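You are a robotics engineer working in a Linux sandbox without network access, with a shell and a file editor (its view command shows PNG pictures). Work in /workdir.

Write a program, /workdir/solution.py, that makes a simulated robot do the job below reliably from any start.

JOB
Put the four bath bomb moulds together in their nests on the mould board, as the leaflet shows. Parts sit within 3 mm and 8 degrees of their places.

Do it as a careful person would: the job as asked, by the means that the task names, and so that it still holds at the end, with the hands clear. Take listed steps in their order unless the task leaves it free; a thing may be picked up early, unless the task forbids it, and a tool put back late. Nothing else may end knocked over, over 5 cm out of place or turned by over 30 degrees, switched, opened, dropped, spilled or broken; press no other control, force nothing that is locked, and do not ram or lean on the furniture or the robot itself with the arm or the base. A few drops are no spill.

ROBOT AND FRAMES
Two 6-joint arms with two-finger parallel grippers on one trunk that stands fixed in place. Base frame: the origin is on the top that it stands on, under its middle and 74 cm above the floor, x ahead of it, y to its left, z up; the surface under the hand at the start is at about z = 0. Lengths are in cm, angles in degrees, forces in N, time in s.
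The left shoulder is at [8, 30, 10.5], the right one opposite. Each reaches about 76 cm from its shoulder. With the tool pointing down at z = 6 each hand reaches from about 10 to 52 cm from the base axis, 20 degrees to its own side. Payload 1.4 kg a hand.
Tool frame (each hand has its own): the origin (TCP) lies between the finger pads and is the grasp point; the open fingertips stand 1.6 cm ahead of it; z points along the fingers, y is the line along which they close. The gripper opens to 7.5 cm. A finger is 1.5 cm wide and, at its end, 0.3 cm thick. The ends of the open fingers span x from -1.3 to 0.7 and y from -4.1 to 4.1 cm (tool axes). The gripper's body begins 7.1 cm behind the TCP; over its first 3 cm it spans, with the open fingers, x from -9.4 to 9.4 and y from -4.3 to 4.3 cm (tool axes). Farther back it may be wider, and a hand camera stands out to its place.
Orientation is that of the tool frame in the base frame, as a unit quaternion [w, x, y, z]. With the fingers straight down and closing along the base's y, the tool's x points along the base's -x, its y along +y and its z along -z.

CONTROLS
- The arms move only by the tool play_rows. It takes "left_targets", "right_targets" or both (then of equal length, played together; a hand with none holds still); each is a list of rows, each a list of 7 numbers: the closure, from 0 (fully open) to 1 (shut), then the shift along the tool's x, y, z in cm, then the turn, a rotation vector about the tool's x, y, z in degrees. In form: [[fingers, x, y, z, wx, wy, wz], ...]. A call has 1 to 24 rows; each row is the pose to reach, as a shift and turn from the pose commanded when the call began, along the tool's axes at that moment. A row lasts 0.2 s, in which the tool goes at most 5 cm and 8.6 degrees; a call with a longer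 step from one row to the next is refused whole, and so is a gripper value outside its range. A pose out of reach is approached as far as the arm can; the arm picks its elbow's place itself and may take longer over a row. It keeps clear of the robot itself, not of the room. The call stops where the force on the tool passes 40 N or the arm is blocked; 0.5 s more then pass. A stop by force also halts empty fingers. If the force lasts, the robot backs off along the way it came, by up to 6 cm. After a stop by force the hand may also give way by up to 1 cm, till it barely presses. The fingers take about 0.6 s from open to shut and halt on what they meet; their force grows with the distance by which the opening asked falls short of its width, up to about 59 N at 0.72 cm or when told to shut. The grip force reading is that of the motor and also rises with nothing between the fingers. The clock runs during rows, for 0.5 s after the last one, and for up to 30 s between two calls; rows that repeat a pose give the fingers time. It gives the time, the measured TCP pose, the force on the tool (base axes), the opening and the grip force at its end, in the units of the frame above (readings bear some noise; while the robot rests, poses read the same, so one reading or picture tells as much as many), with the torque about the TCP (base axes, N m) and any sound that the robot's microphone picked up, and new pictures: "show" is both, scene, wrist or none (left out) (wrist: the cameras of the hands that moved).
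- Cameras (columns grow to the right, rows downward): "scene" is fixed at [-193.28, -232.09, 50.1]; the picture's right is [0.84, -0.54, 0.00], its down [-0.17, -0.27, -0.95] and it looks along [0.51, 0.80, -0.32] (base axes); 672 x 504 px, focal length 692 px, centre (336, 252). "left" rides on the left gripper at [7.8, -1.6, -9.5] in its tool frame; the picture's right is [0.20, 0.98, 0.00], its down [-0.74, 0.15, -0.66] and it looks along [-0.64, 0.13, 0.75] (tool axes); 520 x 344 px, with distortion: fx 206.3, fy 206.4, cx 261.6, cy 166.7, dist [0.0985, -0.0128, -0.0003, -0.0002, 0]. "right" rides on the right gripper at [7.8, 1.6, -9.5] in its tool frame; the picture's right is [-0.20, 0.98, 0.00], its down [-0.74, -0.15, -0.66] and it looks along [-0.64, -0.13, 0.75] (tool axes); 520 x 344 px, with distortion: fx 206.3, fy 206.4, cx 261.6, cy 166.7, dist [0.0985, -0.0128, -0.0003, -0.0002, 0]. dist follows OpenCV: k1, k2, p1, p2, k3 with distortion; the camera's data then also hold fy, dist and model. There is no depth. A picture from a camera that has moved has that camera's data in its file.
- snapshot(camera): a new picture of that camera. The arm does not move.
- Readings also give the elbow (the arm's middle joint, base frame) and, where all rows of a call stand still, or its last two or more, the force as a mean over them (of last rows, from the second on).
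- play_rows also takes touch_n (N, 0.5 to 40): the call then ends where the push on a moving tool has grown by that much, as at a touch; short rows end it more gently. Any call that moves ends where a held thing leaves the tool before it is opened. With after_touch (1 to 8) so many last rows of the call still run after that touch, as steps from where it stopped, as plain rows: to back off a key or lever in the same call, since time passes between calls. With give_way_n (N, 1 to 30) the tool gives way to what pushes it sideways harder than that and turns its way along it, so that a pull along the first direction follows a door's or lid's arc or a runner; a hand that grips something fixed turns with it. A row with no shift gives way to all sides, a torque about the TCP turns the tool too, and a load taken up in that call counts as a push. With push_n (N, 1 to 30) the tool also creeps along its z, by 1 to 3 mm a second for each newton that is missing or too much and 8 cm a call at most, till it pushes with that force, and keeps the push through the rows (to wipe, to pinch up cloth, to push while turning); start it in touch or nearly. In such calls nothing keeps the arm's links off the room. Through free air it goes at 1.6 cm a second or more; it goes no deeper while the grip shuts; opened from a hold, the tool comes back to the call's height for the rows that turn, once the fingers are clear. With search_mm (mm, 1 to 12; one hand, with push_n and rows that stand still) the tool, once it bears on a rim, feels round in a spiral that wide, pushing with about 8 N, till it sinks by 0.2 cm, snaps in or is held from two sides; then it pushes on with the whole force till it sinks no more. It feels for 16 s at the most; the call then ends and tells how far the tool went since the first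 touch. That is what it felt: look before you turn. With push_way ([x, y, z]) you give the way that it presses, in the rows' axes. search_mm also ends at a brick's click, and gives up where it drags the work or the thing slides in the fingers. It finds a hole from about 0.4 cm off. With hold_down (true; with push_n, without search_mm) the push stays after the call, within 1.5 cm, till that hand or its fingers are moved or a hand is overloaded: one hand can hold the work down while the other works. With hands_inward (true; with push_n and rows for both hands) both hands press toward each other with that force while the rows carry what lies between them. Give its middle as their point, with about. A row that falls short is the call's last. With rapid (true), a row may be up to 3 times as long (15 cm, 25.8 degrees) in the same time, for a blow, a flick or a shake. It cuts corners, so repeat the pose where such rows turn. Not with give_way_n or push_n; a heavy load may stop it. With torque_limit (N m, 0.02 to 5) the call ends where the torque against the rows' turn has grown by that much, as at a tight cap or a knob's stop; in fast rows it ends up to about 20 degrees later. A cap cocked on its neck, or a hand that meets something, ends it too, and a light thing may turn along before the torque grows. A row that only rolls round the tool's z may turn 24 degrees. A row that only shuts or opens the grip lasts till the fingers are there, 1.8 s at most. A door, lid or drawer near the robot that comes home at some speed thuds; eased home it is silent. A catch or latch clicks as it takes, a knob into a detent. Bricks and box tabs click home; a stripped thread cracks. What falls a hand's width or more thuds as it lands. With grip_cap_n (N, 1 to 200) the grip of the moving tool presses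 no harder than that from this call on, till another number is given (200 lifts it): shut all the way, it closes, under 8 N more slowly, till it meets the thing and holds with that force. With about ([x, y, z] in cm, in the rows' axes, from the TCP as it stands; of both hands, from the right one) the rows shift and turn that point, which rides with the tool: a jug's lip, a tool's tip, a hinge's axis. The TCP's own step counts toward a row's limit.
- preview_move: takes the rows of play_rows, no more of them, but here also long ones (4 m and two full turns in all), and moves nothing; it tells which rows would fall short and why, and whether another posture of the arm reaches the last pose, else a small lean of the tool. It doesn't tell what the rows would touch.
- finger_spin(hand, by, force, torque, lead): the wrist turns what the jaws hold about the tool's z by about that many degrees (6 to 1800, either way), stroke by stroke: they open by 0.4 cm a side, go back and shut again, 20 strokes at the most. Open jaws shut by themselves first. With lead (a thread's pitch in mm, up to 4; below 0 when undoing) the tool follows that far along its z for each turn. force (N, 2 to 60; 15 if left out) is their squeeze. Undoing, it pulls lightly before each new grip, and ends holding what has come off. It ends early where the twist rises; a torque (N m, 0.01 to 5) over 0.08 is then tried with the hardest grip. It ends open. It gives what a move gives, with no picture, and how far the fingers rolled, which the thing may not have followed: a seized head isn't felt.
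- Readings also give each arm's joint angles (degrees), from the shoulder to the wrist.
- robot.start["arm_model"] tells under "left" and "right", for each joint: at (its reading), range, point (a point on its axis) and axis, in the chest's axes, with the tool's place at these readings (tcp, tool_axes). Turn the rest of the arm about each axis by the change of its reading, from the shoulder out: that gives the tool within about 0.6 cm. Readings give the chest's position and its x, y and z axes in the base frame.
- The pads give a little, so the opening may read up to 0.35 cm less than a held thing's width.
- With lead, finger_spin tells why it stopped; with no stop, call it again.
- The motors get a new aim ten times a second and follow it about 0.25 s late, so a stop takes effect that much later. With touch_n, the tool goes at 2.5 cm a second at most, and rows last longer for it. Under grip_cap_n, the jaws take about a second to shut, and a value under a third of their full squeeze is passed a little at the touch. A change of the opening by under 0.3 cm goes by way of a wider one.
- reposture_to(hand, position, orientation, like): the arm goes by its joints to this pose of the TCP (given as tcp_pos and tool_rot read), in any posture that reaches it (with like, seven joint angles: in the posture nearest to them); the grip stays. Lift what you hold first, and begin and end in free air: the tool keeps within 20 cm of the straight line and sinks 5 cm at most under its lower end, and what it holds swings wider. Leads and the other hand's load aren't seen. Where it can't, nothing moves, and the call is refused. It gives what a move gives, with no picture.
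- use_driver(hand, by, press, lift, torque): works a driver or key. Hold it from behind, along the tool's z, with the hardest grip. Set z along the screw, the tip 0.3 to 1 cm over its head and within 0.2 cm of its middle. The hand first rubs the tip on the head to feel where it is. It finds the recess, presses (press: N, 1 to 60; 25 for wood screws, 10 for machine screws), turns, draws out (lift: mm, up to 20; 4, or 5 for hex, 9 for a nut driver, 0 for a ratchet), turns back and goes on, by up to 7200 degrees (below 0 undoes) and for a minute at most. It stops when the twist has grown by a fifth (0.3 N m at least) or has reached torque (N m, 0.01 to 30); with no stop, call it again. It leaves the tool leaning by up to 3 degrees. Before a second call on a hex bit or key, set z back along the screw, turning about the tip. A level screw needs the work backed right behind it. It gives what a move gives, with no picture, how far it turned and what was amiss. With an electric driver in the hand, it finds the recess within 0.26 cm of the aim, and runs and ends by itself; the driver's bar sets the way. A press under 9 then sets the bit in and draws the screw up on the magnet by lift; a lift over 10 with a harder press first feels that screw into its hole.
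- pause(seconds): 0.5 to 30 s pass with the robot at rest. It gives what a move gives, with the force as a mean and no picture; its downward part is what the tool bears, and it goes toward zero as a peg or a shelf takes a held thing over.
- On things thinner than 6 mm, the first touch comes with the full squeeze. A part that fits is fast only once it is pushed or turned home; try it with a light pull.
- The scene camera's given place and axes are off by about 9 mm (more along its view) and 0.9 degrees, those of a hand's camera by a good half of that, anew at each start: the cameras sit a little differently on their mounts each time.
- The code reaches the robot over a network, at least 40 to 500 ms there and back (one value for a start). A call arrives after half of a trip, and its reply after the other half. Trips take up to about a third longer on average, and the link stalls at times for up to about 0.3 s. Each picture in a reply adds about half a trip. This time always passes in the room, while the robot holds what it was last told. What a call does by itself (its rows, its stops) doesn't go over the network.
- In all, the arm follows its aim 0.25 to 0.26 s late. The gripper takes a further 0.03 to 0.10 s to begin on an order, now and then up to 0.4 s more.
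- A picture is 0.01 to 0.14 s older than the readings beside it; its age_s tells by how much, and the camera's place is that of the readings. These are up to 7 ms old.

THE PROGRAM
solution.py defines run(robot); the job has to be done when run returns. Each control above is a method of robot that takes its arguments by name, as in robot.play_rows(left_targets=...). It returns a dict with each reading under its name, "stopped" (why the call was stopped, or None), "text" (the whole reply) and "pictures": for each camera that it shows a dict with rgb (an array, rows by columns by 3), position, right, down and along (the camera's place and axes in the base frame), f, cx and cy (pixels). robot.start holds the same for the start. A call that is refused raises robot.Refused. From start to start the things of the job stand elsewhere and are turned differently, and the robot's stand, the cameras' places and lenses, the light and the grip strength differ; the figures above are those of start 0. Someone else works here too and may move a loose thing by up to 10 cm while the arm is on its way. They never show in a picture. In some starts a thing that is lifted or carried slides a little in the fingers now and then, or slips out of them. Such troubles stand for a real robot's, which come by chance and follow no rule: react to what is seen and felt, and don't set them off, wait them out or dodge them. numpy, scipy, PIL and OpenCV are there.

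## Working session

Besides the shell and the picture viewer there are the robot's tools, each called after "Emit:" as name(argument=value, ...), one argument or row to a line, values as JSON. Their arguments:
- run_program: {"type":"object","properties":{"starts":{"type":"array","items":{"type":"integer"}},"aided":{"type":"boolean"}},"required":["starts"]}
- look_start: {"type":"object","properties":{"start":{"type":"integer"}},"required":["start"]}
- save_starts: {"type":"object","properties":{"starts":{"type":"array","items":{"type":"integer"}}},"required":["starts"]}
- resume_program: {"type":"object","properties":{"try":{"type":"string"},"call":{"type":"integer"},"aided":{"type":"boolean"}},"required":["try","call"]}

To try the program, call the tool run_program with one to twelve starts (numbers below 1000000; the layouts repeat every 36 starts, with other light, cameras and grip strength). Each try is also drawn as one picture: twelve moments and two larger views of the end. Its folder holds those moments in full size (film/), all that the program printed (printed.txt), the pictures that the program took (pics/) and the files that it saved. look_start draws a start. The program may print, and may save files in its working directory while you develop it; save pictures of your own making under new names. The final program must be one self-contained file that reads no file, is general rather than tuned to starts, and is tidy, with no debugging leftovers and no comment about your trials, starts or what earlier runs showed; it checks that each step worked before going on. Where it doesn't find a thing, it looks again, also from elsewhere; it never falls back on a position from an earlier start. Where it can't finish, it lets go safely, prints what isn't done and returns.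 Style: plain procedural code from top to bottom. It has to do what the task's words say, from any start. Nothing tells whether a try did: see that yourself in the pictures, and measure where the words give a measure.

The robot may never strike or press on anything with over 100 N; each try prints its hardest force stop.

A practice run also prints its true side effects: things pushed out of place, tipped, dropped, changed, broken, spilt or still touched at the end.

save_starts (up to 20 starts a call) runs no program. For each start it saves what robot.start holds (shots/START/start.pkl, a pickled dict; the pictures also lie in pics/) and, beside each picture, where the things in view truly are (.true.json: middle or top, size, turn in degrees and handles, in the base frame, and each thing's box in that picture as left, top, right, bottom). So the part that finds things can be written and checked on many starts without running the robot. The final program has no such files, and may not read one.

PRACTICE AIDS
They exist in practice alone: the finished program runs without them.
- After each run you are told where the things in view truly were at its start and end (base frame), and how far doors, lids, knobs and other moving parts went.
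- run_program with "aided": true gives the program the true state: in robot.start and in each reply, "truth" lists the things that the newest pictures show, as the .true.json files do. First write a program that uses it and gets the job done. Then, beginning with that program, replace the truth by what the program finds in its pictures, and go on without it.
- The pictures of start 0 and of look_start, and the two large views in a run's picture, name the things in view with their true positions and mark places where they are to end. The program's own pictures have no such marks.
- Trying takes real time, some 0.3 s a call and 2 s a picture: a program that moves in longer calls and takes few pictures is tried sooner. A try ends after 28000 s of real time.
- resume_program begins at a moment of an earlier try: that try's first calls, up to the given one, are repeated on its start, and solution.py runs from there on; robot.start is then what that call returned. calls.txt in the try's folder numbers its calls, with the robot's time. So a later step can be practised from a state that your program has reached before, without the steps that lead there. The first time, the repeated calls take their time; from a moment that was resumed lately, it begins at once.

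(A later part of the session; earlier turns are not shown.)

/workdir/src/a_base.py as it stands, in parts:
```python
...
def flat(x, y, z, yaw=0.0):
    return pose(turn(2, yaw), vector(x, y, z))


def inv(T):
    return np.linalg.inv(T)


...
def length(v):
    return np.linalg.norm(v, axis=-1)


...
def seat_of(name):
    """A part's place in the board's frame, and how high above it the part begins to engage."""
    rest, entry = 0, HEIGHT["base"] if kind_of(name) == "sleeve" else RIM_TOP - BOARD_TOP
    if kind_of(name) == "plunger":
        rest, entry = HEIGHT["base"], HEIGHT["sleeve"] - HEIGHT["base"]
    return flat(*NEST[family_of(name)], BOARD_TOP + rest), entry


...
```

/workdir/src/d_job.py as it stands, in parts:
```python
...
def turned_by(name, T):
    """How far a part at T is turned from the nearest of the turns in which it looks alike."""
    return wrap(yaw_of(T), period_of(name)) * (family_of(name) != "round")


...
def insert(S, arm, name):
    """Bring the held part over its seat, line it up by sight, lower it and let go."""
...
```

Emit:
run_program(
  starts=[252,253,254,255,256,257,258,259,260,261,262,263],
  aided=false,
)

```text
start 252: the program ran to its end; ended at 675 s after 349 calls; force stops 0; side effects: none; picture: runs/042_start252/film.png
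truly, at the start (base frame, cm): mould board middle [33.4, -19.0, 0.9], turned -90.0 degrees; heart mould base middle [18.3, -6.9, 0.7], turned 63.0 degrees; heart mould sleeve middle [25.4, -59.1, 2.2], turned -20.0 degrees; heart mould plunger middle [37.8, -45.1, 3.1], turned -53.0 degrees; star mould base middle [12.2, -46.6, 0.7], turned -138.0 degrees; star mould sleeve middle [51.2, 14.7, 2.2], turned 46.0 degrees; round mould cup middle [35.4, 6.5, 2.6], turned 95.0 degrees; round mould plunger middle [29.4, -39.4, 3.1], turned -54.0 degrees; hexagon mould cup middle [50.8, -48.3, 2.2], turned 156.0 degrees; hexagon mould plunger middle [11.1, -2.5, 2.7], turned -82.0 degrees; blue hose plug middle [37.2, 31.5, 4.5], turned -90.0 degrees; red hose plug middle [37.2, 26.0, 4.5], turned -90.0 degrees; blue air hose middle [27.6, 35.5, 1.5]; blue hose plug middle [37.2, 39.5, 4.5], turned -90.0 degrees; red air hose middle [24.1, 35.0, 1.1]; mould leaflet middle [52.9, -19.0, 13.3], turned -90.0 degrees
truly, at the end (base frame, cm): mould board middle [33.4, -19.0, 0.9], turned -90.0 degrees; heart mould base middle [37.6, -14.7, 1.9], turned -90.0 degrees; heart mould sleeve middle [37.6, -14.7, 3.4], turned -90.0 degrees; heart mould plunger middle [37.7, -14.6, 5.3], turned -90.0 degrees; star mould sleeve middle [37.7, -23.2, 3.4], turned -18.0 degrees; star mould plunger middle [37.5, -23.3, 5.3], turned 126.0 degrees; round mould cup middle [29.4, -14.7, 3.4], turned 96.0 degrees; round mould plunger middle [29.4, -14.7, 5.3], turned 7.0 degrees; hexagon mould cup middle [29.5, -23.3, 3.4], turned -150.0 degrees; hexagon mould plunger middle [29.5, -23.3, 5.3], turned -150.0 degrees; red air hose middle [24.1, 35.0, 1.1]; plunger pan middle [32.4, -42.5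, 0.6], turned -90.0 degrees; bath bomb press middle [47.1, 48.0, 14.4], turned -90.0 degrees
All four moulds are put together.

start 253: the program ran to its end; ended at 668 s after 340 calls; force stops 0; side effects: none; picture: runs/042_start253/film.png
truly, at the start (base frame, cm): mould board middle [27.6, -28.4, 0.9], turned -92.0 degrees; heart mould base middle [53.6, -4.0, 0.7], turned 120.0 degrees; heart mould sleeve middle [14.9, -50.7, 2.2], turned 13.0 degrees; heart mould plunger middle [49.1, -58.3, 2.7], turned -25.0 degrees; star mould base middle [25.0, -68.2, 0.7], turned 145.0 degrees; star mould sleeve middle [29.5, 10.3, 2.2], turned -150.0 degrees; star mould plunger middle [9.5, -2.0, 2.7], turned 109.0 degrees; round mould cup middle [29.6, -11.7, 2.6], turned -123.0 degrees; round mould plunger middle [31.5, -44.7, 3.1], turned -136.0 degrees; hexagon mould cup middle [29.3, -53.0, 2.6], turned 150.0 degrees; blue hose plug middle [37.2, 29.5, 4.5], turned -90.0 degrees; red hose plug middle [37.2, 34.0, 4.5], turned -90.0 degrees; blue air hose middle [27.6, 25.5, 1.5]; blue hose plug middle [37.2, 21.5, 4.5], turned -90.0 degrees; yellow hose plug middle [37.2, 38.5, 4.5], turned -90.0 degrees; red air hose middle [24.1, 25.0, 1.1]
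truly, at the end (base frame, cm): mould board middle [27.6, -28.4, 0.9], turned -92.0 degrees; heart mould sleeve middle [31.9, -24.3, 3.4], turned -93.0 degrees; star mould base middle [31.8, -33.0, 1.9], turned -164.0 degrees; star mould sleeve middle [31.7, -32.9, 3.4], turned 124.0 degrees; round mould cup middle [23.7, -24.0, 3.4], turned 144.0 degrees; round mould plunger middle [23.8, -24.1, 5.3], turned -109.0 degrees; hexagon mould cup middle [23.4, -32.5, 3.4], turned -152.0 degrees; plunger pan middle [32.4, -52.5, 0.6], turned -90.0 degrees; bath bomb press middle [47.1, 38.0, 14.4], turned -90.0 degrees; mould leaflet middle [53.1, -31.0, 13.3], turned -91.0 degrees
All four moulds are put together.

start 254: the program ran to its end; ended at 823 s after 438 calls; force stops 0; side effects: none; picture: runs/042_start254/film.png
truly, at the start (base frame, cm): mould board middle [33.4, 1.0, 0.9], turned -90.0 degrees; heart mould sleeve middle [46.5, -29.0, 2.2], turned 0.0 degrees; heart mould plunger middle [17.1, -3.3, 2.7], turned 164.0 degrees; star mould base middle [15.2, -16.6, 0.7], turned 10.0 degrees; star mould sleeve middle [19.6, 36.1, 2.2], turned -99.0 degrees; star mould plunger middle [33.7, 21.2, 3.1], turned -33.0 degrees; round mould cup middle [29.1, 31.5, 2.6], turned 68.0 degrees; round mould plunger middle [31.6, -18.0, 3.1], turned -161.0 degrees; hexagon mould cup middle [37.0, -36.5, 2.2], turned -92.0 degrees; hexagon mould plunger middle [28.5, 39.8, 2.7], turned 18.0 degrees; sleeve pan middle [32.4, 24.5, 0.6], turned -90.0 degrees; plunger pan middle [32.4, -22.5, 0.6], turned -90.0 degrees; red hose plug middle [37.2, 46.0, 4.5], turned -90.0 degrees; blue hose plug middle [37.2, 51.5, 4.5], turned -90.0 degrees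; bath bomb pan middle [30.9, 26.0, -11.4], turned -90.0 degrees; divider pan middle [33.4, -24.0, -11.3], turned -90.0 degrees
truly, at the end (base frame, cm): mould board middle [33.4, 1.0, 0.9], turned -90.0 degrees; heart mould sleeve middle [37.5, 5.4, 3.4], turned -90.0 degrees; heart mould plunger middle [37.5, 5.4, 5.3], turned -90.0 degrees; star mould sleeve middle [37.7, -3.4, 3.4], turned -162.0 degrees; star mould plunger middle [37.8, -3.3, 5.3], turned -90.0 degrees; round mould cup middle [29.4, 5.3, 3.4], turned 66.0 degrees; round mould plunger middle [29.4, 5.2, 5.3], turned -133.0 degrees; hexagon mould cup middle [29.3, -3.3, 3.4], turned -29.0 degrees; hexagon mould plunger middle [29.3, -3.3, 5.3], turned -29.0 degrees; red air hose middle [24.1, 55.0, 1.1]; yellow air hose middle [26.4, 72.5, 1.4]; plunger pan middle [32.4, -22.5, 0.6], turned -90.0 degrees; sleeve pan middle [32.4, 24.5, 0.6], turned -90.0 degrees; bath bomb press middle [47.1, 68.0, 14.4], turned -90.0 degrees; bath bomb pan middle [30.9, 26.0, -11.4], turned -90.0 degrees; divider pan middle [33.4, -24.0, -11.3], turned -90.0 degrees
heart base: the right arm would come too near the robot's body
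heart base: lost sight of the heart base
All four moulds are put together.

start 255: the program ran to its end; ended at 723 s after 419 calls; force stops 0; side effects: none; picture: runs/042_start255/film.png
truly, at the start (base frame, cm): mould board middle [28.3, 5.1, 0.9], turned -90.0 degrees; heart mould base middle [12.3, 47.2, 0.7], turned 111.0 degrees; heart mould plunger middle [33.3, -20.2, 3.1], turned -73.0 degrees; star mould base middle [12.1, -10.4, 0.7], turned -86.0 degrees; star mould sleeve middle [25.3, 23.9, 2.6], turned 133.0 degrees; round mould cup middle [45.4, 36.1, 2.2], turned -148.0 degrees; hexagon mould cup middle [18.3, -35.6, 2.2], turned 86.0 degrees; hexagon mould plunger middle [14.0, 5.1, 2.7], turned 105.0 degrees; mould leaflet middle [47.9, 6.0, 13.3], turned -90.0 degrees; sleeve pan middle [27.4, 29.5, 0.6], turned -90.0 degrees; plunger pan middle [27.4, -17.5, 0.6], turned -90.0 degrees; divider pan middle [28.4, -19.0, -11.3], turned -90.0 degrees; red air hose middle [19.1, 60.0, 1.1]
truly, at the end (base frame, cm): mould board middle [28.3, 5.1, 0.9], turned -90.0 degrees; heart mould base middle [32.5, 9.2, 1.9], turned -90.0 degrees; heart mould sleeve middle [32.5, 9.2, 3.4], turned -90.0 degrees; heart mould plunger middle [32.5, 9.2, 5.3], turned -90.0 degrees; star mould sleeve middle [32.4, 0.6, 3.4], turned 126.0 degrees; star mould plunger middle [32.7, 0.7, 5.3], turned -91.0 degrees; round mould cup middle [24.3, 9.3, 3.4], turned -180.0 degrees; round mould plunger middle [24.3, 9.4, 5.3], turned 108.0 degrees; hexagon mould cup middle [24.2, 0.9, 3.4], turned -151.0 degrees; hexagon mould plunger middle [24.2, 0.9, 5.3], turned 89.0 degrees; red air hose middle [19.1, 60.0, 1.1]; sleeve pan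 middle [27.4, 29.5, 0.6], turned -90.0 degrees; yellow air hose middle [21.4, 77.5, 1.4]; plunger pan middle [27.4, -17.5, 0.6], turned -90.0 degrees; bath bomb press middle [42.1, 73.0, 14.4], turned -90.0 degrees; divider pan middle [28.4, -19.0, -11.3], turned -90.0 degrees
All four moulds are put together.

start 256: the program ran to its end; ended at 721 s after 359 calls; force stops 0; side effects: none; picture: runs/042_start256/film.png
truly, at the start (base frame, cm): mould board middle [33.4, 16.0, 0.9], turned -90.0 degrees; heart mould base middle [15.8, 48.4, 0.7], turned -45.0 degrees; heart mould sleeve middle [22.0, -25.7, 2.2], turned 48.0 degrees; heart mould plunger middle [36.5, -5.5, 3.1], turned 87.0 degrees; star mould base middle [32.2, -12.8, 1.1], turned 53.0 degrees; star mould sleeve middle [29.4, 34.3, 2.6], turned 125.0 degrees; star mould plunger middle [30.0, 45.3, 3.1], turned -137.0 degrees; round mould cup middle [50.4, 47.3, 2.2], turned -125.0 degrees; round mould plunger middle [49.7, -19.8, 2.7], turned -57.0 degrees; hexagon mould cup middle [52.7, -11.6, 2.2], turned 86.0 degrees; hexagon mould plunger middle [18.4, 20.7, 2.7], turned -111.0 degrees; sleeve pan middle [32.4, 39.5, 0.6], turned -90.0 degrees; mould leaflet middle [52.9, 16.0, 13.3], turned -90.0 degrees; plunger pan middle [31.7, -6.9, 0.6], turned -93.0 degrees; red hose plug middle [37.2, 61.0, 4.5], turned -90.0 degrees; blue hose plug middle [37.2, 66.5, 4.5], turned -90.0 degrees
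truly, at the end (base frame, cm): mould board middle [33.4, 16.0, 0.9], turned -90.0 degrees; heart mould sleeve middle [37.6, 20.4, 3.4], turned -90.0 degrees; heart mould plunger middle [37.6, 20.4, 5.3], turned -89.0 degrees; star mould sleeve middle [37.5, 11.7, 3.4], turned 126.0 degrees; star mould plunger middle [37.5, 11.6, 5.3], turned 126.0 degrees; round mould cup middle [29.4, 20.3, 3.4], turned -154.0 degrees; round mould plunger middle [29.3, 20.3, 5.3], turned 5.0 degrees; hexagon mould cup middle [29.5, 11.7, 3.4], turned 31.0 degrees; hexagon mould plunger middle [29.5, 11.7, 5.3], turned -149.0 degrees; sleeve pan middle [32.4, 39.5, 0.6], turned -90.0 degrees; red hose plug middle [37.2, 61.0, 4.5], turned -90.0 degrees; red air hose middle [24.1, 70.0, 1.1]; blue hose plug middle [37.2, 66.5, 4.5], turned -90.0 degrees; blue air hose middle [27.6, 70.5, 1.5]; blue hose plug middle [37.2, 74.5, 4.5], turned -90.0 degrees; red hose plug middle [37.2, 79.0, 4.5], turned -90.0 degrees
All four moulds are put together.

start 257: the program ran to its end; ended at 586 s after 336 calls; force stops 0; side effects: none; picture: runs/042_start257/film.png
truly, at the start (base frame, cm): mould board middle [29.3, -8.8, 0.9], turned -85.0 degrees; heart mould base middle [31.4, 31.5, 0.7], turned 99.0 degrees; heart mould sleeve middle [37.6, -40.0, 2.6], turned -80.0 degrees; heart mould plunger middle [50.0, -39.0, 2.7], turned 112.0 degrees; star mould base middle [16.3, -25.7, 0.7], turned -61.0 degrees; star mould sleeve middle [21.8, 29.0, 2.2], turned -173.0 degrees; star mould plunger middle [29.2, 6.8, 3.1], turned 82.0 degrees; round mould cup middle [36.7, 7.7, 2.6], turned -164.0 degrees; round mould plunger middle [26.6, -49.0, 2.7],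 turned 71.0 degrees; hexagon mould cup middle [35.4, -50.1, 2.2], turned 115.0 degrees; hexagon mould plunger middle [10.5, 9.5, 2.7], turned 63.0 degrees; sleeve pan middle [32.4, 14.5, 0.6], turned -90.0 degrees; red hose plug middle [37.2, 36.0, 4.5], turned -90.0 degrees; blue hose plug middle [37.2, 41.5, 4.5], turned -90.0 degrees; blue air hose middle [27.6, 45.5, 1.5]; blue hose plug middle [37.2, 49.5, 4.5], turned -90.0 degrees
truly, at the end (base frame, cm): mould board middle [29.3, -8.8, 0.9], turned -85.0 degrees; heart mould base middle [33.1, -4.2, 1.9], turned -84.0 degrees; heart mould sleeve middle [33.1, -4.2, 3.4], turned -85.0 degrees; heart mould plunger middle [33.1, -4.2, 5.3], turned -85.0 degrees; star mould base middle [33.8, -12.6, 1.9], turned 58.0 degrees; star mould sleeve middle [33.9, -12.9, 3.4], turned -158.0 degrees; star mould plunger middle [33.7, -12.7, 5.3], turned 58.0 degrees; round mould cup middle [24.9, -4.9, 3.4], turned 173.0 degrees; round mould plunger middle [24.9, -4.9, 5.3], turned 169.0 degrees; hexagon mould cup middle [25.7, -13.4, 3.4], turned 156.0 degrees; hexagon mould plunger middle [25.7, -13.4, 5.3], turned 36.0 degrees; red air hose middle [24.1, 45.0, 1.1]; blue air hose middle [27.6, 45.5, 1.5]; blue hose plug middle [37.2, 49.5, 4.5], turned -90.0 degrees; red hose plug middle [37.2, 54.0, 4.5], turned -90.0 degrees; yellow air hose middle [26.4, 62.5, 1.4]
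All four moulds are put together.

start 258: the program ran to its end; ended at 631 s after 368 calls; force stops 0; side effects: none; picture: runs/042_start258/film.png
truly, at the start (base frame, cm): mould board middle [33.4, 1.0, 0.9], turned -90.0 degrees; heart mould base middle [16.7, 33.8, 0.7], turned -111.0 degrees; heart mould sleeve middle [9.8, -14.1, 2.2], turned -60.0 degrees; heart mould plunger middle [16.6, -4.0, 2.7], turned -8.0 degrees; star mould base middle [37.9, -29.4, 1.1], turned 126.0 degrees; star mould sleeve middle [10.2, 16.9, 2.2], turned 162.0 degrees; star mould plunger middle [38.1, 17.6, 3.1], turned -110.0 degrees; round mould plunger middle [54.0, -26.2, 2.7], turned 92.0 degrees; hexagon mould cup middle [20.8, -39.4, 2.2], turned 7.0 degrees; hexagon mould plunger middle [18.7, 8.2, 2.7], turned -3.0 degrees; sleeve pan middle [32.4, 24.5, 0.6], turned -90.0 degrees; plunger pan middle [32.4, -22.5, 0.6], turned -90.0 degrees; red hose plug middle [37.2, 46.0, 4.5], turned -90.0 degrees; blue hose plug middle [37.2, 51.5, 4.5], turned -90.0 degrees; blue air hose middle [27.6, 55.5, 1.5]; blue hose plug middle [37.2, 59.5, 4.5], turned -90.0 degrees
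truly, at the end (base frame, cm): mould board middle [33.3, 1.0, 0.9], turned -90.0 degrees; heart mould base middle [37.6, 5.3, 1.9], turned -89.0 degrees; heart mould sleeve middle [37.5, 5.2, 3.4], turned -89.0 degrees; heart mould plunger middle [37.5, 5.2, 5.3], turned -89.0 degrees; star mould sleeve middle [37.8, -3.3, 3.4], turned -162.0 degrees; star mould plunger middle [37.7, -3.3, 5.3], turned -162.0 degrees; round mould cup middle [29.4, 5.3, 3.4], turned -22.0 degrees; round mould plunger middle [29.4, 5.2, 5.3], turned 64.0 degrees; hexagon mould cup middle [29.4, -3.4, 3.4], turned 91.0 degrees; hexagon mould plunger middle [29.5, -3.4, 5.3], turned -29.0 degrees; red air hose middle [24.1, 55.0, 1.1]; blue air hose middle [27.6, 55.5, 1.5]; blue hose plug middle [37.2, 51.5, 4.5], turned -90.0 degrees; blue hose plug middle [37.2, 59.5, 4.5], turned -90.0 degrees; red hose plug middle [37.2, 64.0, 4.5], turned -90.0 degrees; sleeve pan middle [32.4, 24.5, 0.6], turned -90.0 degrees
All four moulds are put together.

start 259: the program ran to its end; ended at 894 s after 427 calls; force stops 0; side effects: none; picture: runs/042_start259/film.png
truly, at the start (base frame, cm): mould board middle [32.9, 1.9, 0.9], turned -93.0 degrees; heart mould sleeve middle [11.2, -12.2, 2.2], turned -143.0 degrees; heart mould plunger middle [37.9, -15.6, 3.1], turned -140.0 degrees; star mould base middle [30.7, -16.9, 1.1], turned 170.0 degrees; star mould sleeve middle [26.0, 39.2, 2.2], turned 4.0 degrees; round mould cup middle [38.0, 31.3, 2.6], turned -90.0 degrees; round mould plunger middle [13.1, 0.7, 2.7], turned -175.0 degrees; hexagon mould cup middle [21.8, -39.6, 2.2], turned -113.0 degrees; hexagon mould plunger middle [16.5, 19.3, 2.7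], turned 152.0 degrees; red air hose middle [24.1, 55.0, 1.1]; blue air hose middle [27.6, 55.5, 1.5]; blue hose plug middle [37.2, 51.5, 4.5], turned -90.0 degrees; red hose plug middle [37.2, 46.0, 4.5], turned -90.0 degrees; plunger pan middle [32.4, -22.5, 0.6], turned -90.0 degrees; yellow hose plug middle [37.2, 68.5, 4.5], turned -90.0 degrees; yellow air hose middle [26.4, 72.5, 1.4]
truly, at the end (base frame, cm): mould board middle [32.8, 2.0, 0.9], turned -93.0 degrees; heart mould base middle [37.2, 6.0, 1.9], turned -93.0 degrees; heart mould sleeve middle [37.2, 6.0, 3.4], turned -92.0 degrees; heart mould plunger middle [37.2, 6.0, 5.3], turned -91.0 degrees; star mould sleeve middle [36.9, -2.3, 3.4], turned -21.0 degrees; star mould plunger middle [36.8, -2.4, 5.3], turned 51.0 degrees; hexagon mould cup middle [28.7, -2.2, 3.4], turned 28.0 degrees; hexagon mould plunger middle [28.6, -2.1, 5.3], turned 88.0 degrees; red air hose middle [24.1, 55.0, 1.1]; sleeve pan middle [32.4, 24.5, 0.6], turned -90.0 degrees; plunger pan middle [32.4, -22.5, 0.6], turned -90.0 degrees; bath bomb press middle [47.1, 68.0, 14.4], turned -90.0 degrees
hexagon cup: the right arm stopped: stopped in row 8 (right hand): the held thing left the tool; the commanded pose is now the measured one
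All four moulds are put together.

start 260: the program ran to its end; ended at 620 s after 339 calls; force stops 0; side effects: none; picture: runs/042_start260/film.png
truly, at the start (base frame, cm): mould board middle [28.5, 0.6, 0.9], turned -171.0 degrees; heart mould base middle [36.4, 25.0, 1.1], turned 99.0 degrees; heart mould sleeve middle [49.1, -28.7, 2.2], turned 101.0 degrees; heart mould plunger middle [16.5, -25.4, 2.7], turned -86.0 degrees; star mould base middle [35.6, -29.2, 1.1], turned 144.0 degrees; star mould sleeve middle [17.6, 29.5, 2.2], turned -163.0 degrees; star mould plunger middle [34.0, 39.9, 2.7], turned -95.0 degrees; round mould cup middle [50.3, 33.6, 2.2], turned 71.0 degrees; round mould plunger middle [18.1, -14.6, 2.7], turned 32.0 degrees; hexagon mould cup middle [32.9, -42.6, 2.2], turned -131.0 degrees; hexagon mould plunger middle [26.1, 27.6, 3.1], turned 5.0 degrees; sleeve pan middle [32.4, 24.5, 0.6], turned -90.0 degrees; plunger pan middle [32.4, -22.5, 0.6], turned -90.0 degrees; red hose plug middle [37.2, 46.0, 4.5], turned -90.0 degrees; blue hose plug middle [37.2, 51.5, 4.5], turned -90.0 degrees; blue air hose middle [27.6, 55.5, 1.5]
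truly, at the end (base frame, cm): mould board middle [28.5, 0.6, 0.9], turned -171.0 degrees; heart mould sleeve middle [33.3, -2.8, 3.4], turned -170.0 degrees; heart mould plunger middle [33.3, -2.8, 5.3], turned -169.0 degrees; star mould sleeve middle [24.8, -4.3, 3.4], turned 117.0 degrees; star mould plunger middle [25.0, -4.4, 5.3], turned -171.0 degrees; round mould cup middle [32.1, 5.3, 3.4], turned 21.0 degrees; round mould plunger middle [32.1, 5.3, 5.3], turned 42.0 degrees; hexagon mould cup middle [23.6, 3.9, 3.4], turned -51.0 degrees; hexagon mould plunger middle [23.6, 3.9, 5.3], turned -51.0 degrees; red air hose middle [24.1, 55.0, 1.1]; blue air hose middle [27.6, 55.5, 1.5]; red hose plug middle [37.2, 46.0, 4.5], turned -90.0 degrees; blue hose plug middle [37.2, 51.5, 4.5], turned -90.0 degrees; blue hose plug middle [37.2, 59.5, 4.5], turned -90.0 degrees; red hose plug middle [37.2, 64.0, 4.5], turned -90.0 degrees; yellow hose plug middle [37.2, 68.5, 4.5], turned -90.0 degrees
All four moulds are put together.

start 261: the program ran to its end; ended at 724 s after 403 calls; force stops 0; side effects: none; picture: runs/042_start261/film.png
truly, at the start (base frame, cm): mould board middle [33.4, 1.0, 0.9], turned -90.0 degrees; heart mould base middle [15.0, 31.8, 0.7], turned -109.0 degrees; heart mould sleeve middle [26.7, -29.4, 2.6], turned -50.0 degrees; heart mould plunger middle [12.3, -11.5, 2.7], turned 15.0 degrees; star mould base middle [35.2, -22.9, 1.1], turned -33.0 degrees; star mould sleeve middle [51.7, 29.8, 2.2], turned 8.0 degrees; star mould plunger middle [31.6, 40.0, 2.7], turned -145.0 degrees; round mould cup middle [26.0, 32.2, 2.6], turned 10.0 degrees; round mould plunger middle [16.0, -3.3, 2.7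], turned 117.0 degrees; hexagon mould cup middle [31.7, -41.4, 2.2], turned -5.0 degrees; hexagon mould plunger middle [35.7, 28.2, 3.1], turned 56.0 degrees; sleeve pan middle [32.4, 24.5, 0.6], turned -90.0 degrees; plunger pan middle [32.4, -22.5, 0.6], turned -90.0 degrees; red hose plug middle [37.2, 46.0, 4.5], turned -90.0 degrees; blue hose plug middle [37.2, 51.5, 4.5], turned -90.0 degrees; blue air hose middle [27.6, 55.5, 1.5]
truly, at the end (base frame, cm): mould board middle [33.4, 1.0, 0.9], turned -90.0 degrees; heart mould base middle [37.6, 5.3, 1.9], turned -89.0 degrees; heart mould sleeve middle [37.6, 5.3, 3.4], turned -89.0 degrees; heart mould plunger middle [37.5, 5.2, 5.3], turned -89.0 degrees; star mould sleeve middle [37.8, -3.4, 3.4], turned -90.0 degrees; star mould plunger middle [37.5, -3.4, 5.3], turned 126.0 degrees; round mould plunger middle [29.4, 5.3, 5.3], turned 148.0 degrees; hexagon mould cup middle [29.3, -3.3, 3.4], turned 30.0 degrees; hexagon mould plunger middle [29.3, -3.3, 5.3], turned 30.0 degrees; red air hose middle [24.1, 55.0, 1.1]; blue air hose middle [27.6, 55.5, 1.5]; blue hose plug middle [37.2, 51.5, 4.5], turned -90.0 degrees; blue hose plug middle [37.2, 59.5, 4.5], turned -90.0 degrees; red hose plug middle [37.2, 64.0, 4.5], turned -90.0 degrees; yellow hose plug middle [37.2, 68.5, 4.5], turned -90.0 degrees; yellow air hose middle [26.4, 72.5, 1.4]
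All four moulds are put together.

start 262: the program ran to its end; ended at 599 s after 343 calls; force stops 0; side effects: none; picture: runs/042_start262/film.png
truly, at the start (base frame, cm): mould board middle [33.4, -29.0, 0.9], turned -90.0 degrees; heart mould base middle [16.1, 1.4, 0.7], turned -4.0 degrees; heart mould sleeve middle [49.8, -56.7, 2.2], turned 121.0 degrees; heart mould plunger middle [32.6, -46.6, 3.1], turned -86.0 degrees; star mould base middle [9.0, -51.3, 0.7], turned -33.0 degrees; star mould sleeve middle [18.9, -7.0, 2.2], turned 71.0 degrees; star mould plunger middle [57.5, -2.4, 2.7], turned -124.0 degrees; round mould cup middle [27.2, 11.2, 2.2], turned -1.0 degrees; round mould plunger middle [34.6, -59.5, 3.1], turned 0.0 degrees; hexagon mould cup middle [16.8, -42.7, 2.2], turned -83.0 degrees; hexagon mould plunger middle [10.0, -18.3, 2.7], turned -102.0 degrees; blue hose plug middle [37.2, 29.5, 4.5], turned -90.0 degrees; red hose plug middle [37.2, 34.0, 4.5], turned -90.0 degrees; blue air hose middle [27.6, 25.5, 1.5]; blue hose plug middle [37.2, 21.5, 4.5], turned -90.0 degrees; yellow hose plug middle [37.2, 38.5, 4.5], turned -90.0 degrees
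truly, at the end (base frame, cm): mould board middle [33.4, -29.0, 0.9], turned -90.0 degrees; heart mould sleeve middle [37.6, -24.6, 3.4], turned -89.0 degrees; heart mould plunger middle [37.6, -24.6, 5.3], turned -89.0 degrees; star mould sleeve middle [37.8, -33.2, 3.4], turned -19.0 degrees; star mould plunger middle [38.0, -33.3, 5.3], turned -91.0 degrees; round mould cup middle [29.4, -24.7, 3.4], turned 27.0 degrees; round mould plunger middle [29.4, -24.7, 5.3], turned 59.0 degrees; hexagon mould cup middle [29.5, -33.3, 3.4], turned -30.0 degrees; hexagon mould plunger middle [29.5, -33.3, 5.3], turned -150.0 degrees; yellow air hose middle [26.4, 42.5, 1.4]; plunger pan middle [32.4, -52.5, 0.6], turned -90.0 degrees; black hose plug middle [37.2, 51.5, 4.5], turned -90.0 degrees; black hose plug middle [37.2, 60.5, 4.5], turned -90.0 degrees; blue hose plug middle [37.2, 29.5, 4.5], turned -90.0 degrees; red air hose middle [24.1, 25.0, 1.1]; blue air hose middle [27.6, 25.5, 1.5]
All four moulds are put together.

start 263: the program ran to its end; ended at 694 s after 402 calls; force stops 0; side effects: none; picture: runs/042_start263/film.png
truly, at the start (base frame, cm): mould board middle [32.6, -0.9, 0.9], turned -90.0 degrees; heart mould base middle [27.2, 41.5, 0.7], turned -156.0 degrees; heart mould sleeve middle [15.1, -16.3, 2.2], turned 1.0 degrees; heart mould plunger middle [35.9, -23.2, 3.1], turned -25.0 degrees; star mould base middle [14.5, -24.4, 0.7], turned -159.0 degrees; star mould sleeve middle [47.4, 28.2, 2.2], turned -176.0 degrees; round mould cup middle [14.0, 21.9, 2.2], turned 94.0 degrees; round mould plunger middle [13.5, -0.5, 2.7], turned -113.0 degrees; hexagon mould cup middle [21.0, -37.1, 2.2], turned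 153.0 degrees; hexagon mould plunger middle [27.0, 21.6, 3.1], turned -66.0 degrees; sleeve pan middle [32.4, 24.5, 0.6], turned -90.0 degrees; plunger pan middle [32.4, -22.5, 0.6], turned -90.0 degrees; red hose plug middle [37.2, 46.0, 4.5], turned -90.0 degrees; blue hose plug middle [37.2, 51.5, 4.5], turned -90.0 degrees; blue air hose middle [27.6, 55.5, 1.5]; blue hose plug middle [37.2, 59.5, 4.5], turned -90.0 degrees
truly, at the end (base frame, cm): mould board middle [32.6, -0.9, 0.9], turned -90.0 degrees; heart mould base middle [36.9, 3.4, 1.9], turned -89.0 degrees; heart mould sleeve middle [36.8, 3.4, 3.4], turned -89.0 degrees; star mould sleeve middle [36.9, -5.3, 3.4], turned -162.0 degrees; star mould plunger middle [36.9, -5.0, 5.3], turned -18.0 degrees; round mould cup middle [28.7, 3.5, 3.4], turned 94.0 degrees; round mould plunger middle [28.7, 3.5, 5.3], turned -83.0 degrees; hexagon mould cup middle [28.7, -5.1, 3.4], turned 150.0 degrees; hexagon mould plunger middle [28.7, -5.1, 5.3], turned -150.0 degrees; red air hose middle [24.1, 55.0, 1.1]; blue air hose middle [27.6, 55.5, 1.5]; red hose plug middle [37.2, 46.0, 4.5], turned -90.0 degrees; blue hose plug middle [37.2, 51.5, 4.5], turned -90.0 degrees; blue hose plug middle [37.2, 59.5, 4.5], turned -90.0 degrees; red hose plug middle [37.2, 64.0, 4.5], turned -90.0 degrees; yellow hose plug middle [37.2, 68.5, 4.5], turned -90.0 degrees
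All four moulds are put together.
```

```bash
cd /workdir; export OMP_NUM_THREADS=1 OPENBLAS_NUM_THREADS=1; cmp solution.py core.py && echo same; cat tmp/ends.py; ls runs/042_start253 runs/042_start253/film; python3 tmp/ends.py 042
```

```text
same
import sys,glob,cv2,numpy as np,re
ims=[]
for d in sorted(glob.glob('/workdir/runs/'+sys.argv[1]+'_*'),key=lambda s:int(s.split('start')[1])):
    f=sorted(glob.glob(d+'/pics/*.png'),key=lambda s:int(s.split('/')[-1].split('_')[0]))[-int(sys.argv[2]) if len(sys.argv)>2 else -1]
    im=cv2.imread(f); hsv=cv2.cvtColor(cv2.GaussianBlur(im,(0,0),2),cv2.COLOR_BGR2HSV)
    m=((hsv[...,1]>90)&(hsv[...,2]>50)).astype(np.float32); m=cv2.blur(m,(90,90)); y,x=np.unravel_index(m.argmax(),m.shape)
    x=int(np.clip(x,110,410)); y=int(np.clip(y,95,249))
    im=cv2.resize(im[y-95:y+95,x-110:x+110],None,fx=1.6,fy=1.6,interpolation=cv2.INTER_CUBIC)
    cv2.putText(im,d.split('start')[1],(5,22),0,.7,(0,0,255),2); ims.append(im)
while len(ims)%4: ims.append(ims[0]*0)
cv2.imwrite('/workdir/tmp/m.png',np.vstack([np.hstack(ims[i:i+4]) for i in range(0,len(ims),4)]))
runs/042_start253:
calls.txt
film
film.png
pics
printed.txt
solution.py

runs/042_start253/film:
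00_0s.png
01_26s.png
02_62s.png
03_93s.png
04_129s.png
05_167s.png
06_225s.png
07_280s.png
08_348s.png
09_437s.png
10_569s.png
11_668s.png
```

View /workdir/tmp/m.png

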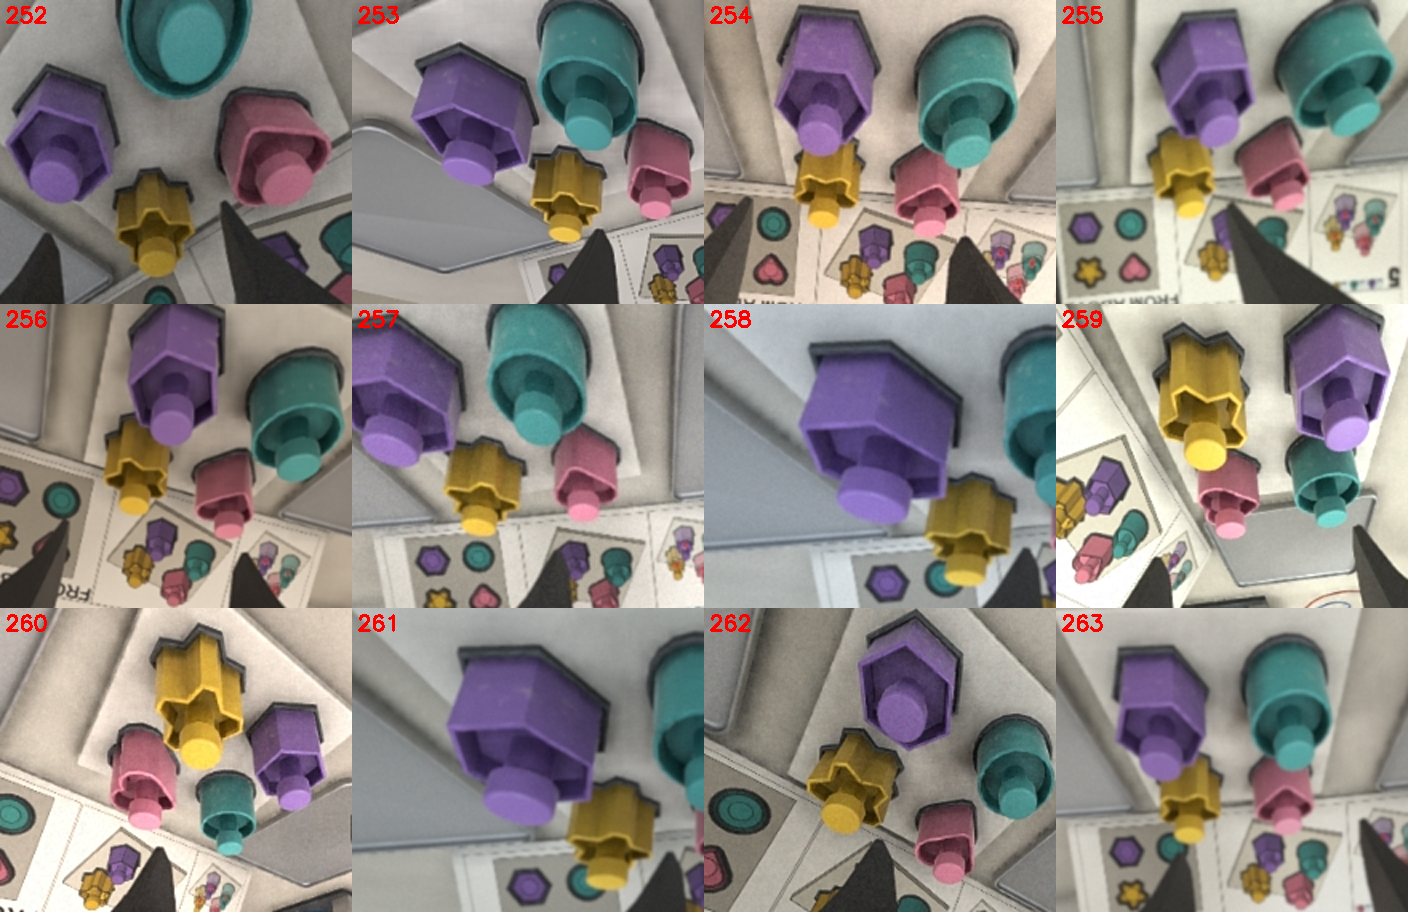

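```bash
cd /workdir; export OMP_NUM_THREADS=1 OPENBLAS_NUM_THREADS=1; cat > tmp/off.py <<'EOF'
# offsets of the true end positions (typed in from the run report) from their seats
import sys; sys.path.insert(0,'/workdir')
import numpy as np, core as m
K=dict(hb='heart base',hs='heart sleeve',hp='heart plunger',sb='star base',ss='star sleeve',sp='star plunger',rc='round cup',rp='round plunger',xc='hexagon cup',xp='hexagon plunger')
for line in open(sys.argv[1]):
    start,board,*parts=[p.split() for p in line.split(';')]
    B=m.flat(float(board[0]),float(board[1]),0,m.rad(float(board[2]))); out=[]
    for k,x,y,yaw in parts:
        n=K[k]; W=m.flat(float(x),float(y),0,m.rad(float(yaw)))
        if 'star' in n: W=W@m.flat(0,-.08 if 'sleeve' in n else -.15,0)
        R=m.inv(B@m.seat_of(n)[0])@W; out.append((round(10*float(m.length(R[:2,3])),1),k,round(abs(float(np.degrees(m.turned_by(n,R)))))))
    print(start[0],'worst mm',max(out)[:2],'worst deg',max(o[2] for o in out),'not listed',[k for k in K if k not in [p[0] for p in parts]])
EOF
cat > tmp/e042.txt <<'EOF'
252;33.4 -19 -90;hb 37.6 -14.7 -90;hs 37.6 -14.7 -90;hp 37.7 -14.6 -90;ss 37.7 -23.2 -18;sp 37.5 -23.3 126;rc 29.4 -14.7 96;rp 29.4 -14.7 7;xc 29.5 -23.3 -150;xp 29.5 -23.3 -150
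253;27.6 -28.4 -92;hs 31.9 -24.3 -93;sb 31.8 -33 -164;ss 31.7 -32.9 124;rc 23.7 -24 144;rp 23.8 -24.1 -109;xc 23.4 -32.5 -152
254;33.4 1 -90;hs 37.5 5.4 -90;hp 37.5 5.4 -90;ss 37.7 -3.4 -162;sp 37.8 -3.3 -90;rc 29.4 5.3 66;rp 29.4 5.2 -133;xc 29.3 -3.3 -29;xp 29.3 -3.3 -29
255;28.3 5.1 -90;hb 32.5 9.2 -90;hs 32.5 9.2 -90;hp 32.5 9.2 -90;ss 32.4 0.6 126;sp 32.7 0.7 -91;rc 24.3 9.3 -180;rp 24.3 9.4 108;xc 24.2 0.9 -151;xp 24.2 0.9 89
256;33.4 16 -90;hs 37.6 20.4 -90;hp 37.6 20.4 -89;ss 37.5 11.7 126;sp 37.5 11.6 126;rc 29.4 20.3 -154;rp 29.3 20.3 5;xc 29.5 11.7 31;xp 29.5 11.7 -149
257;29.3 -8.8 -85;hb 33.1 -4.2 -84;hs 33.1 -4.2 -85;hp 33.1 -4.2 -85;sb 33.8 -12.6 58;ss 33.9 -12.9 -158;sp 33.7 -12.7 58;rc 24.9 -4.9 173;rp 24.9 -4.9 169;xc 25.7 -13.4 156;xp 25.7 -13.4 36
258;33.3 1 -90;hb 37.6 5.3 -89;hs 37.5 5.2 -89;hp 37.5 5.2 -89;ss 37.8 -3.3 -162;sp 37.7 -3.3 -162;rc 29.4 5.3 -22;rp 29.4 5.2 64;xc 29.4 -3.4 91;xp 29.5 -3.4 -29
259;32.8 2 -93;hb 37.2 6 -93;hs 37.2 6 -92;hp 37.2 6 -91;ss 36.9 -2.3 -21;sp 36.8 -2.4 51;xc 28.7 -2.2 28;xp 28.6 -2.1 88
260;28.5 0.6 -171;hs 33.3 -2.8 -170;hp 33.3 -2.8 -169;ss 24.8 -4.3 117;sp 25 -4.4 -171;rc 32.1 5.3 21;rp 32.1 5.3 42;xc 23.6 3.9 -51;xp 23.6 3.9 -51
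261;33.4 1 -90;hb 37.6 5.3 -89;hs 37.6 5.3 -89;hp 37.5 5.2 -89;ss 37.8 -3.4 -90;sp 37.5 -3.4 126;rp 29.4 5.3 148;xc 29.3 -3.3 30;xp 29.3 -3.3 30
262;33.4 -29 -90;hs 37.6 -24.6 -89;hp 37.6 -24.6 -89;ss 37.8 -33.2 -19;sp 38 -33.3 -91;rc 29.4 -24.7 27;rp 29.4 -24.7 59;xc 29.5 -33.3 -30;xp 29.5 -33.3 -150
263;32.6 -0.9 -90;hb 36.9 3.4 -89;hs 36.8 3.4 -89;ss 36.9 -5.3 -162;sp 36.9 -5 -18;rc 28.7 3.5 94;rp 28.7 3.5 -83;xc 28.7 -5.1 150;xp 28.7 -5.1 -150
EOF
python3 tmp/off.py tmp/e042.txt; head -3 runs/042_start254/calls.txt | cut -c1-200; ls runs/042_start254/pics | sed -n 30,110p | grep png | tr '\n' ' '; grep -n "left the tool" runs/042_start259/calls.txt | cut -c1-250; grep -n preview runs/042_start254/calls.txt | cut -c1-120 | head -30
```

```text
252 worst mm (1.3, 'sp') worst deg 0 not listed ['sb']
253 worst mm (1.7, 'rp') worst deg 1 not listed ['hb', 'hp', 'sp', 'xp']
254 worst mm (1.5, 'hs') worst deg 1 not listed ['hb', 'sb']
255 worst mm (2.1, 'hs') worst deg 1 not listed ['sb']
256 worst mm (1.5, 'ss') worst deg 1 not listed ['hb', 'sb']
257 worst mm (1.5, 'sp') worst deg 1 not listed []
258 worst mm (2.3, 'xp') worst deg 1 not listed ['sb']
259 worst mm (1.7, 'xc') worst deg 2 not listed ['sb', 'rc', 'rp']
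260 worst mm (1.5, 'hs') worst deg 2 not listed ['hb', 'sb']
261 worst mm (1.7, 'hp') worst deg 1 not listed ['sb', 'rc']
262 worst mm (1.5, 'sp') worst deg 1 not listed ['hb', 'sb']
263 worst mm (1.7, 'xp') worst deg 1 not listed ['hp', 'sb']
1 2.5 s play_rows
2 3.3 s reposture_to
3 6.6 s play_rows
046_left.png 048_left.png 056_right.png 060_right.png 063_right.png 067_right.png 071_left.png 075_right.png 079_left.png 084_left.png 089_right.png 093_right.png 097_right.png 099_right.png 105_right.png 107_right.png 110_right.png 113_right.png 117_right.png 119_right.png 124_right.png 133_right.png 137_right.png 150_left.png 154_left.png 163_left.png 168_left.png 170_left.png 173_left.png 175_left.png 180_left.png 186_right.png 188_right.png 197_right.png 199_right.png 203_right.png 205_right.png 211_left.png 213_left.png 221_left.png 223_left.png 100:100 239.0 s preview_move
101:101 239.2 s preview_move
106:106 252.3 s preview_move
109:109 255.1 s preview_move
110:110 255.2 s preview_move
115:115 271.8 s preview_move
116:116 271.9 s preview_move
117:117 272.0 s preview_move
121:121 278.8 s preview_move
125:125 282.6 s preview_move
130:130 287.4 s preview_move
133:133 290.4 s preview_move
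```

View /workdir/runs/042_start254/film.png

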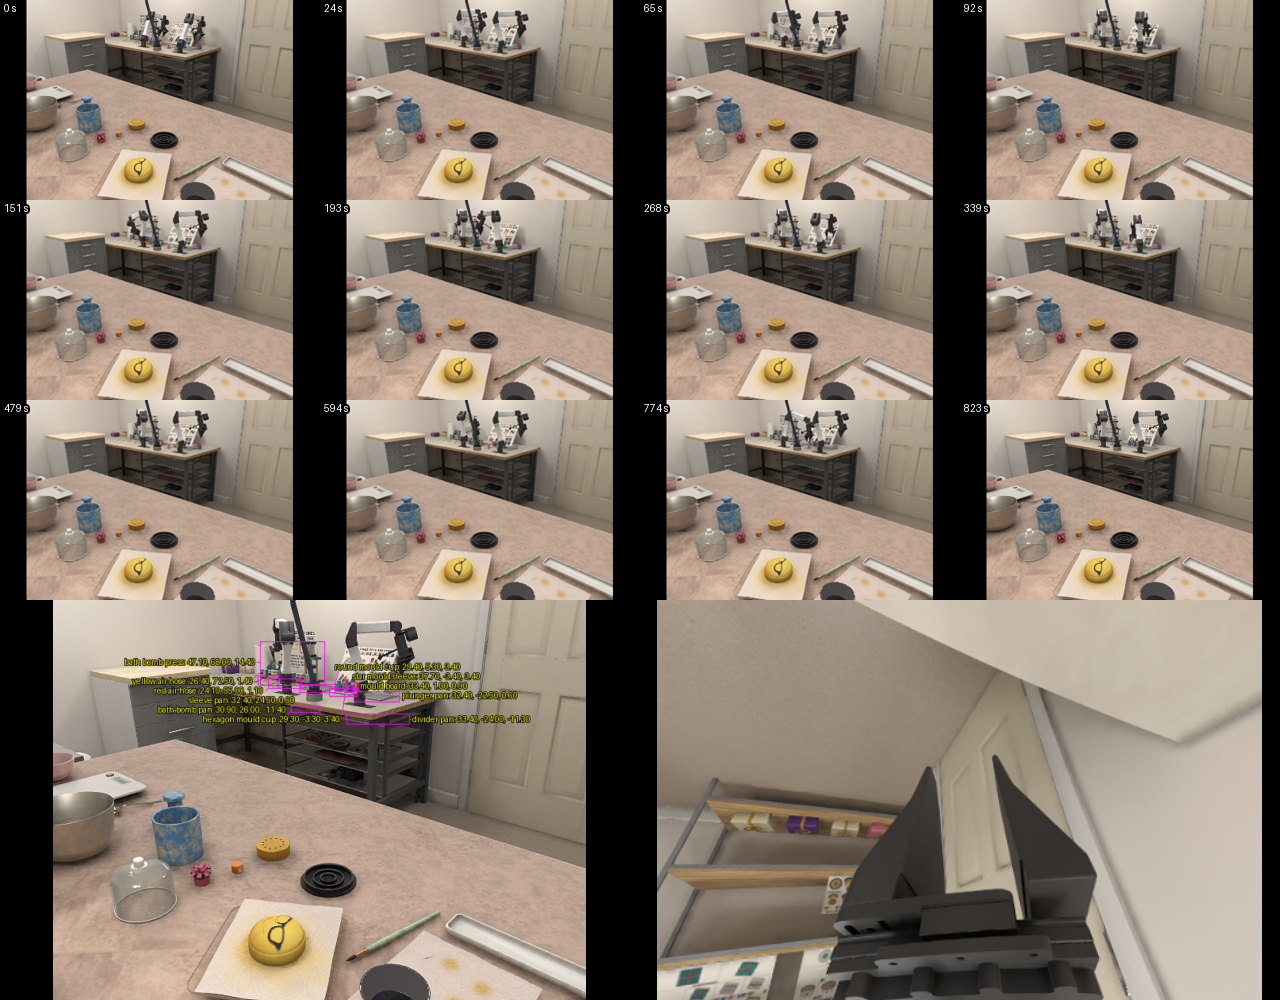

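```bash
cd /workdir; cat tmp/raw.py; python3 tmp/raw.py 042_start254:97,99,105,107,110,113,117,119,124,133,137,150; sed -n 98,160p runs/042_start254/calls.txt | cut -c1-80 | tr '\n' ';'
```

```text
import sys,pickle,cv2,numpy as np
sys.path.insert(0,'/workdir')
import rp
ims=[]
for a in sys.argv[1:]:
    run,ks=a.split(':');D=pickle.load(open('/workdir/runs/%s/calls.pkl'%run,'rb'))
    for k in ks.split(','):
        for h,p in D['calls'][int(k)-1][2]['pictures'].items():
            im=np.ascontiguousarray(cv2.imdecode(p['rgb'],1)[::-1,::-1]);cv2.putText(im,'%s %s %s'%(run[4:],k,h),(5,15),0,.5,(255,0,0),1);ims.append(im)
rp.sheet(ims,min(3,len(ims)))
98 235.7 s play_rows;99 238.9 s play_rows;100 239.0 s preview_move;101 239.2 s preview_move;102 244.4 s play_rows;103 249.6 s play_rows;104 250.6 s play_rows;105 251.4 s play_rows;106 252.3 s preview_move;107 254.1 s play_rows;108 254.9 s play_rows;109 255.1 s preview_move;110 255.2 s preview_move;111 257.8 s play_rows;112 263.6 s play_rows;113 267.6 s play_rows;114 271.6 s play_rows;115 271.8 s preview_move;116 271.9 s preview_move;117 272.0 s preview_move;118 273.2 s play_rows;119 277.0 s play_rows;120 277.8 s play_rows;121 278.8 s preview_move;122 280.6 s play_rows;123 281.6 s play_rows;124 282.4 s play_rows;125 282.6 s preview_move;126 284.0 s play_rows;127 285.1 s play_rows;128 286.5 s play_rows;129 287.3 s play_rows;130 287.4 s preview_move;131 289.2 s play_rows;132 290.0 s play_rows;133 290.4 s preview_move;134 295.2 s play_rows;135 300.0 s play_rows;136 300.9 s play_rows;137 303.0 s play_rows;138 303.9 s play_rows;139 305.4 s play_rows;140 306.4 s play_rows;141 307.5 s play_rows;142 309.1 s play_rows;143 309.9 s play_rows;144 311.1 s play_rows;145 312.1 s play_rows;146 312.9 s play_rows;147 314.9 s play_rows;148 315.8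 s play_rows;149 321.1 s play_rows;150 326.1 s play_rows;151 330.0 s play_rows;152 333.8 s play_rows;153 334.6 s play_rows;154 336.7 s play_rows;155 337.5 s play_rows;156 339.3 s play_rows;157 341.3 s play_rows;158 342.1 s play_rows;159 343.3 s play_rows;160 345.9 s play_rows;Traceback (most recent call last):
  File "/workdir/tmp/raw.py", line 6, in <module>
    run,ks=a.split(':');D=pickle.load(open('/workdir/runs/%s/calls.pkl'%run,'rb'))
                                      ~~~~^^^^^^^^^^^^^^^^^^^^^^^^^^^^^^^^^^^^^^^
FileNotFoundError: [Errno 2] No such file or directory: '/workdir/runs/042_start254/calls.pkl'
```

View /workdir/tmp/m.png

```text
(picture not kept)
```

```bash
cd /workdir; cat > tmp/pp.py <<'EOF'
# pp.py RUN from to : the program's own pictures whose number lies in a range
import sys,glob,cv2,numpy as np
run,a,b=sys.argv[1],int(sys.argv[2]),int(sys.argv[3]); ims=[]
for f in sorted(glob.glob('/workdir/runs/%s/pics/*.png'%run)):
    k=int(f.split('/')[-1].split('_')[0])
    if a<=k<=b and 'scene' not in f:
        im=cv2.resize(np.ascontiguousarray(cv2.imread(f)[::-1,::-1]),None,fx=.7,fy=.7,interpolation=cv2.INTER_AREA); cv2.putText(im,f.split('/')[-1][:-4],(5,15),0,.5,(255,0,0),1); ims.append(im)
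while len(ims)%4: ims.append(ims[0]*0)
cv2.imwrite('/workdir/tmp/m.png',np.vstack([np.hstack(ims[i:i+4]) for i in range(0,len(ims),4)]))
EOF
python3 tmp/pp.py 042_start254 79 150
```

```text
(no output)
```

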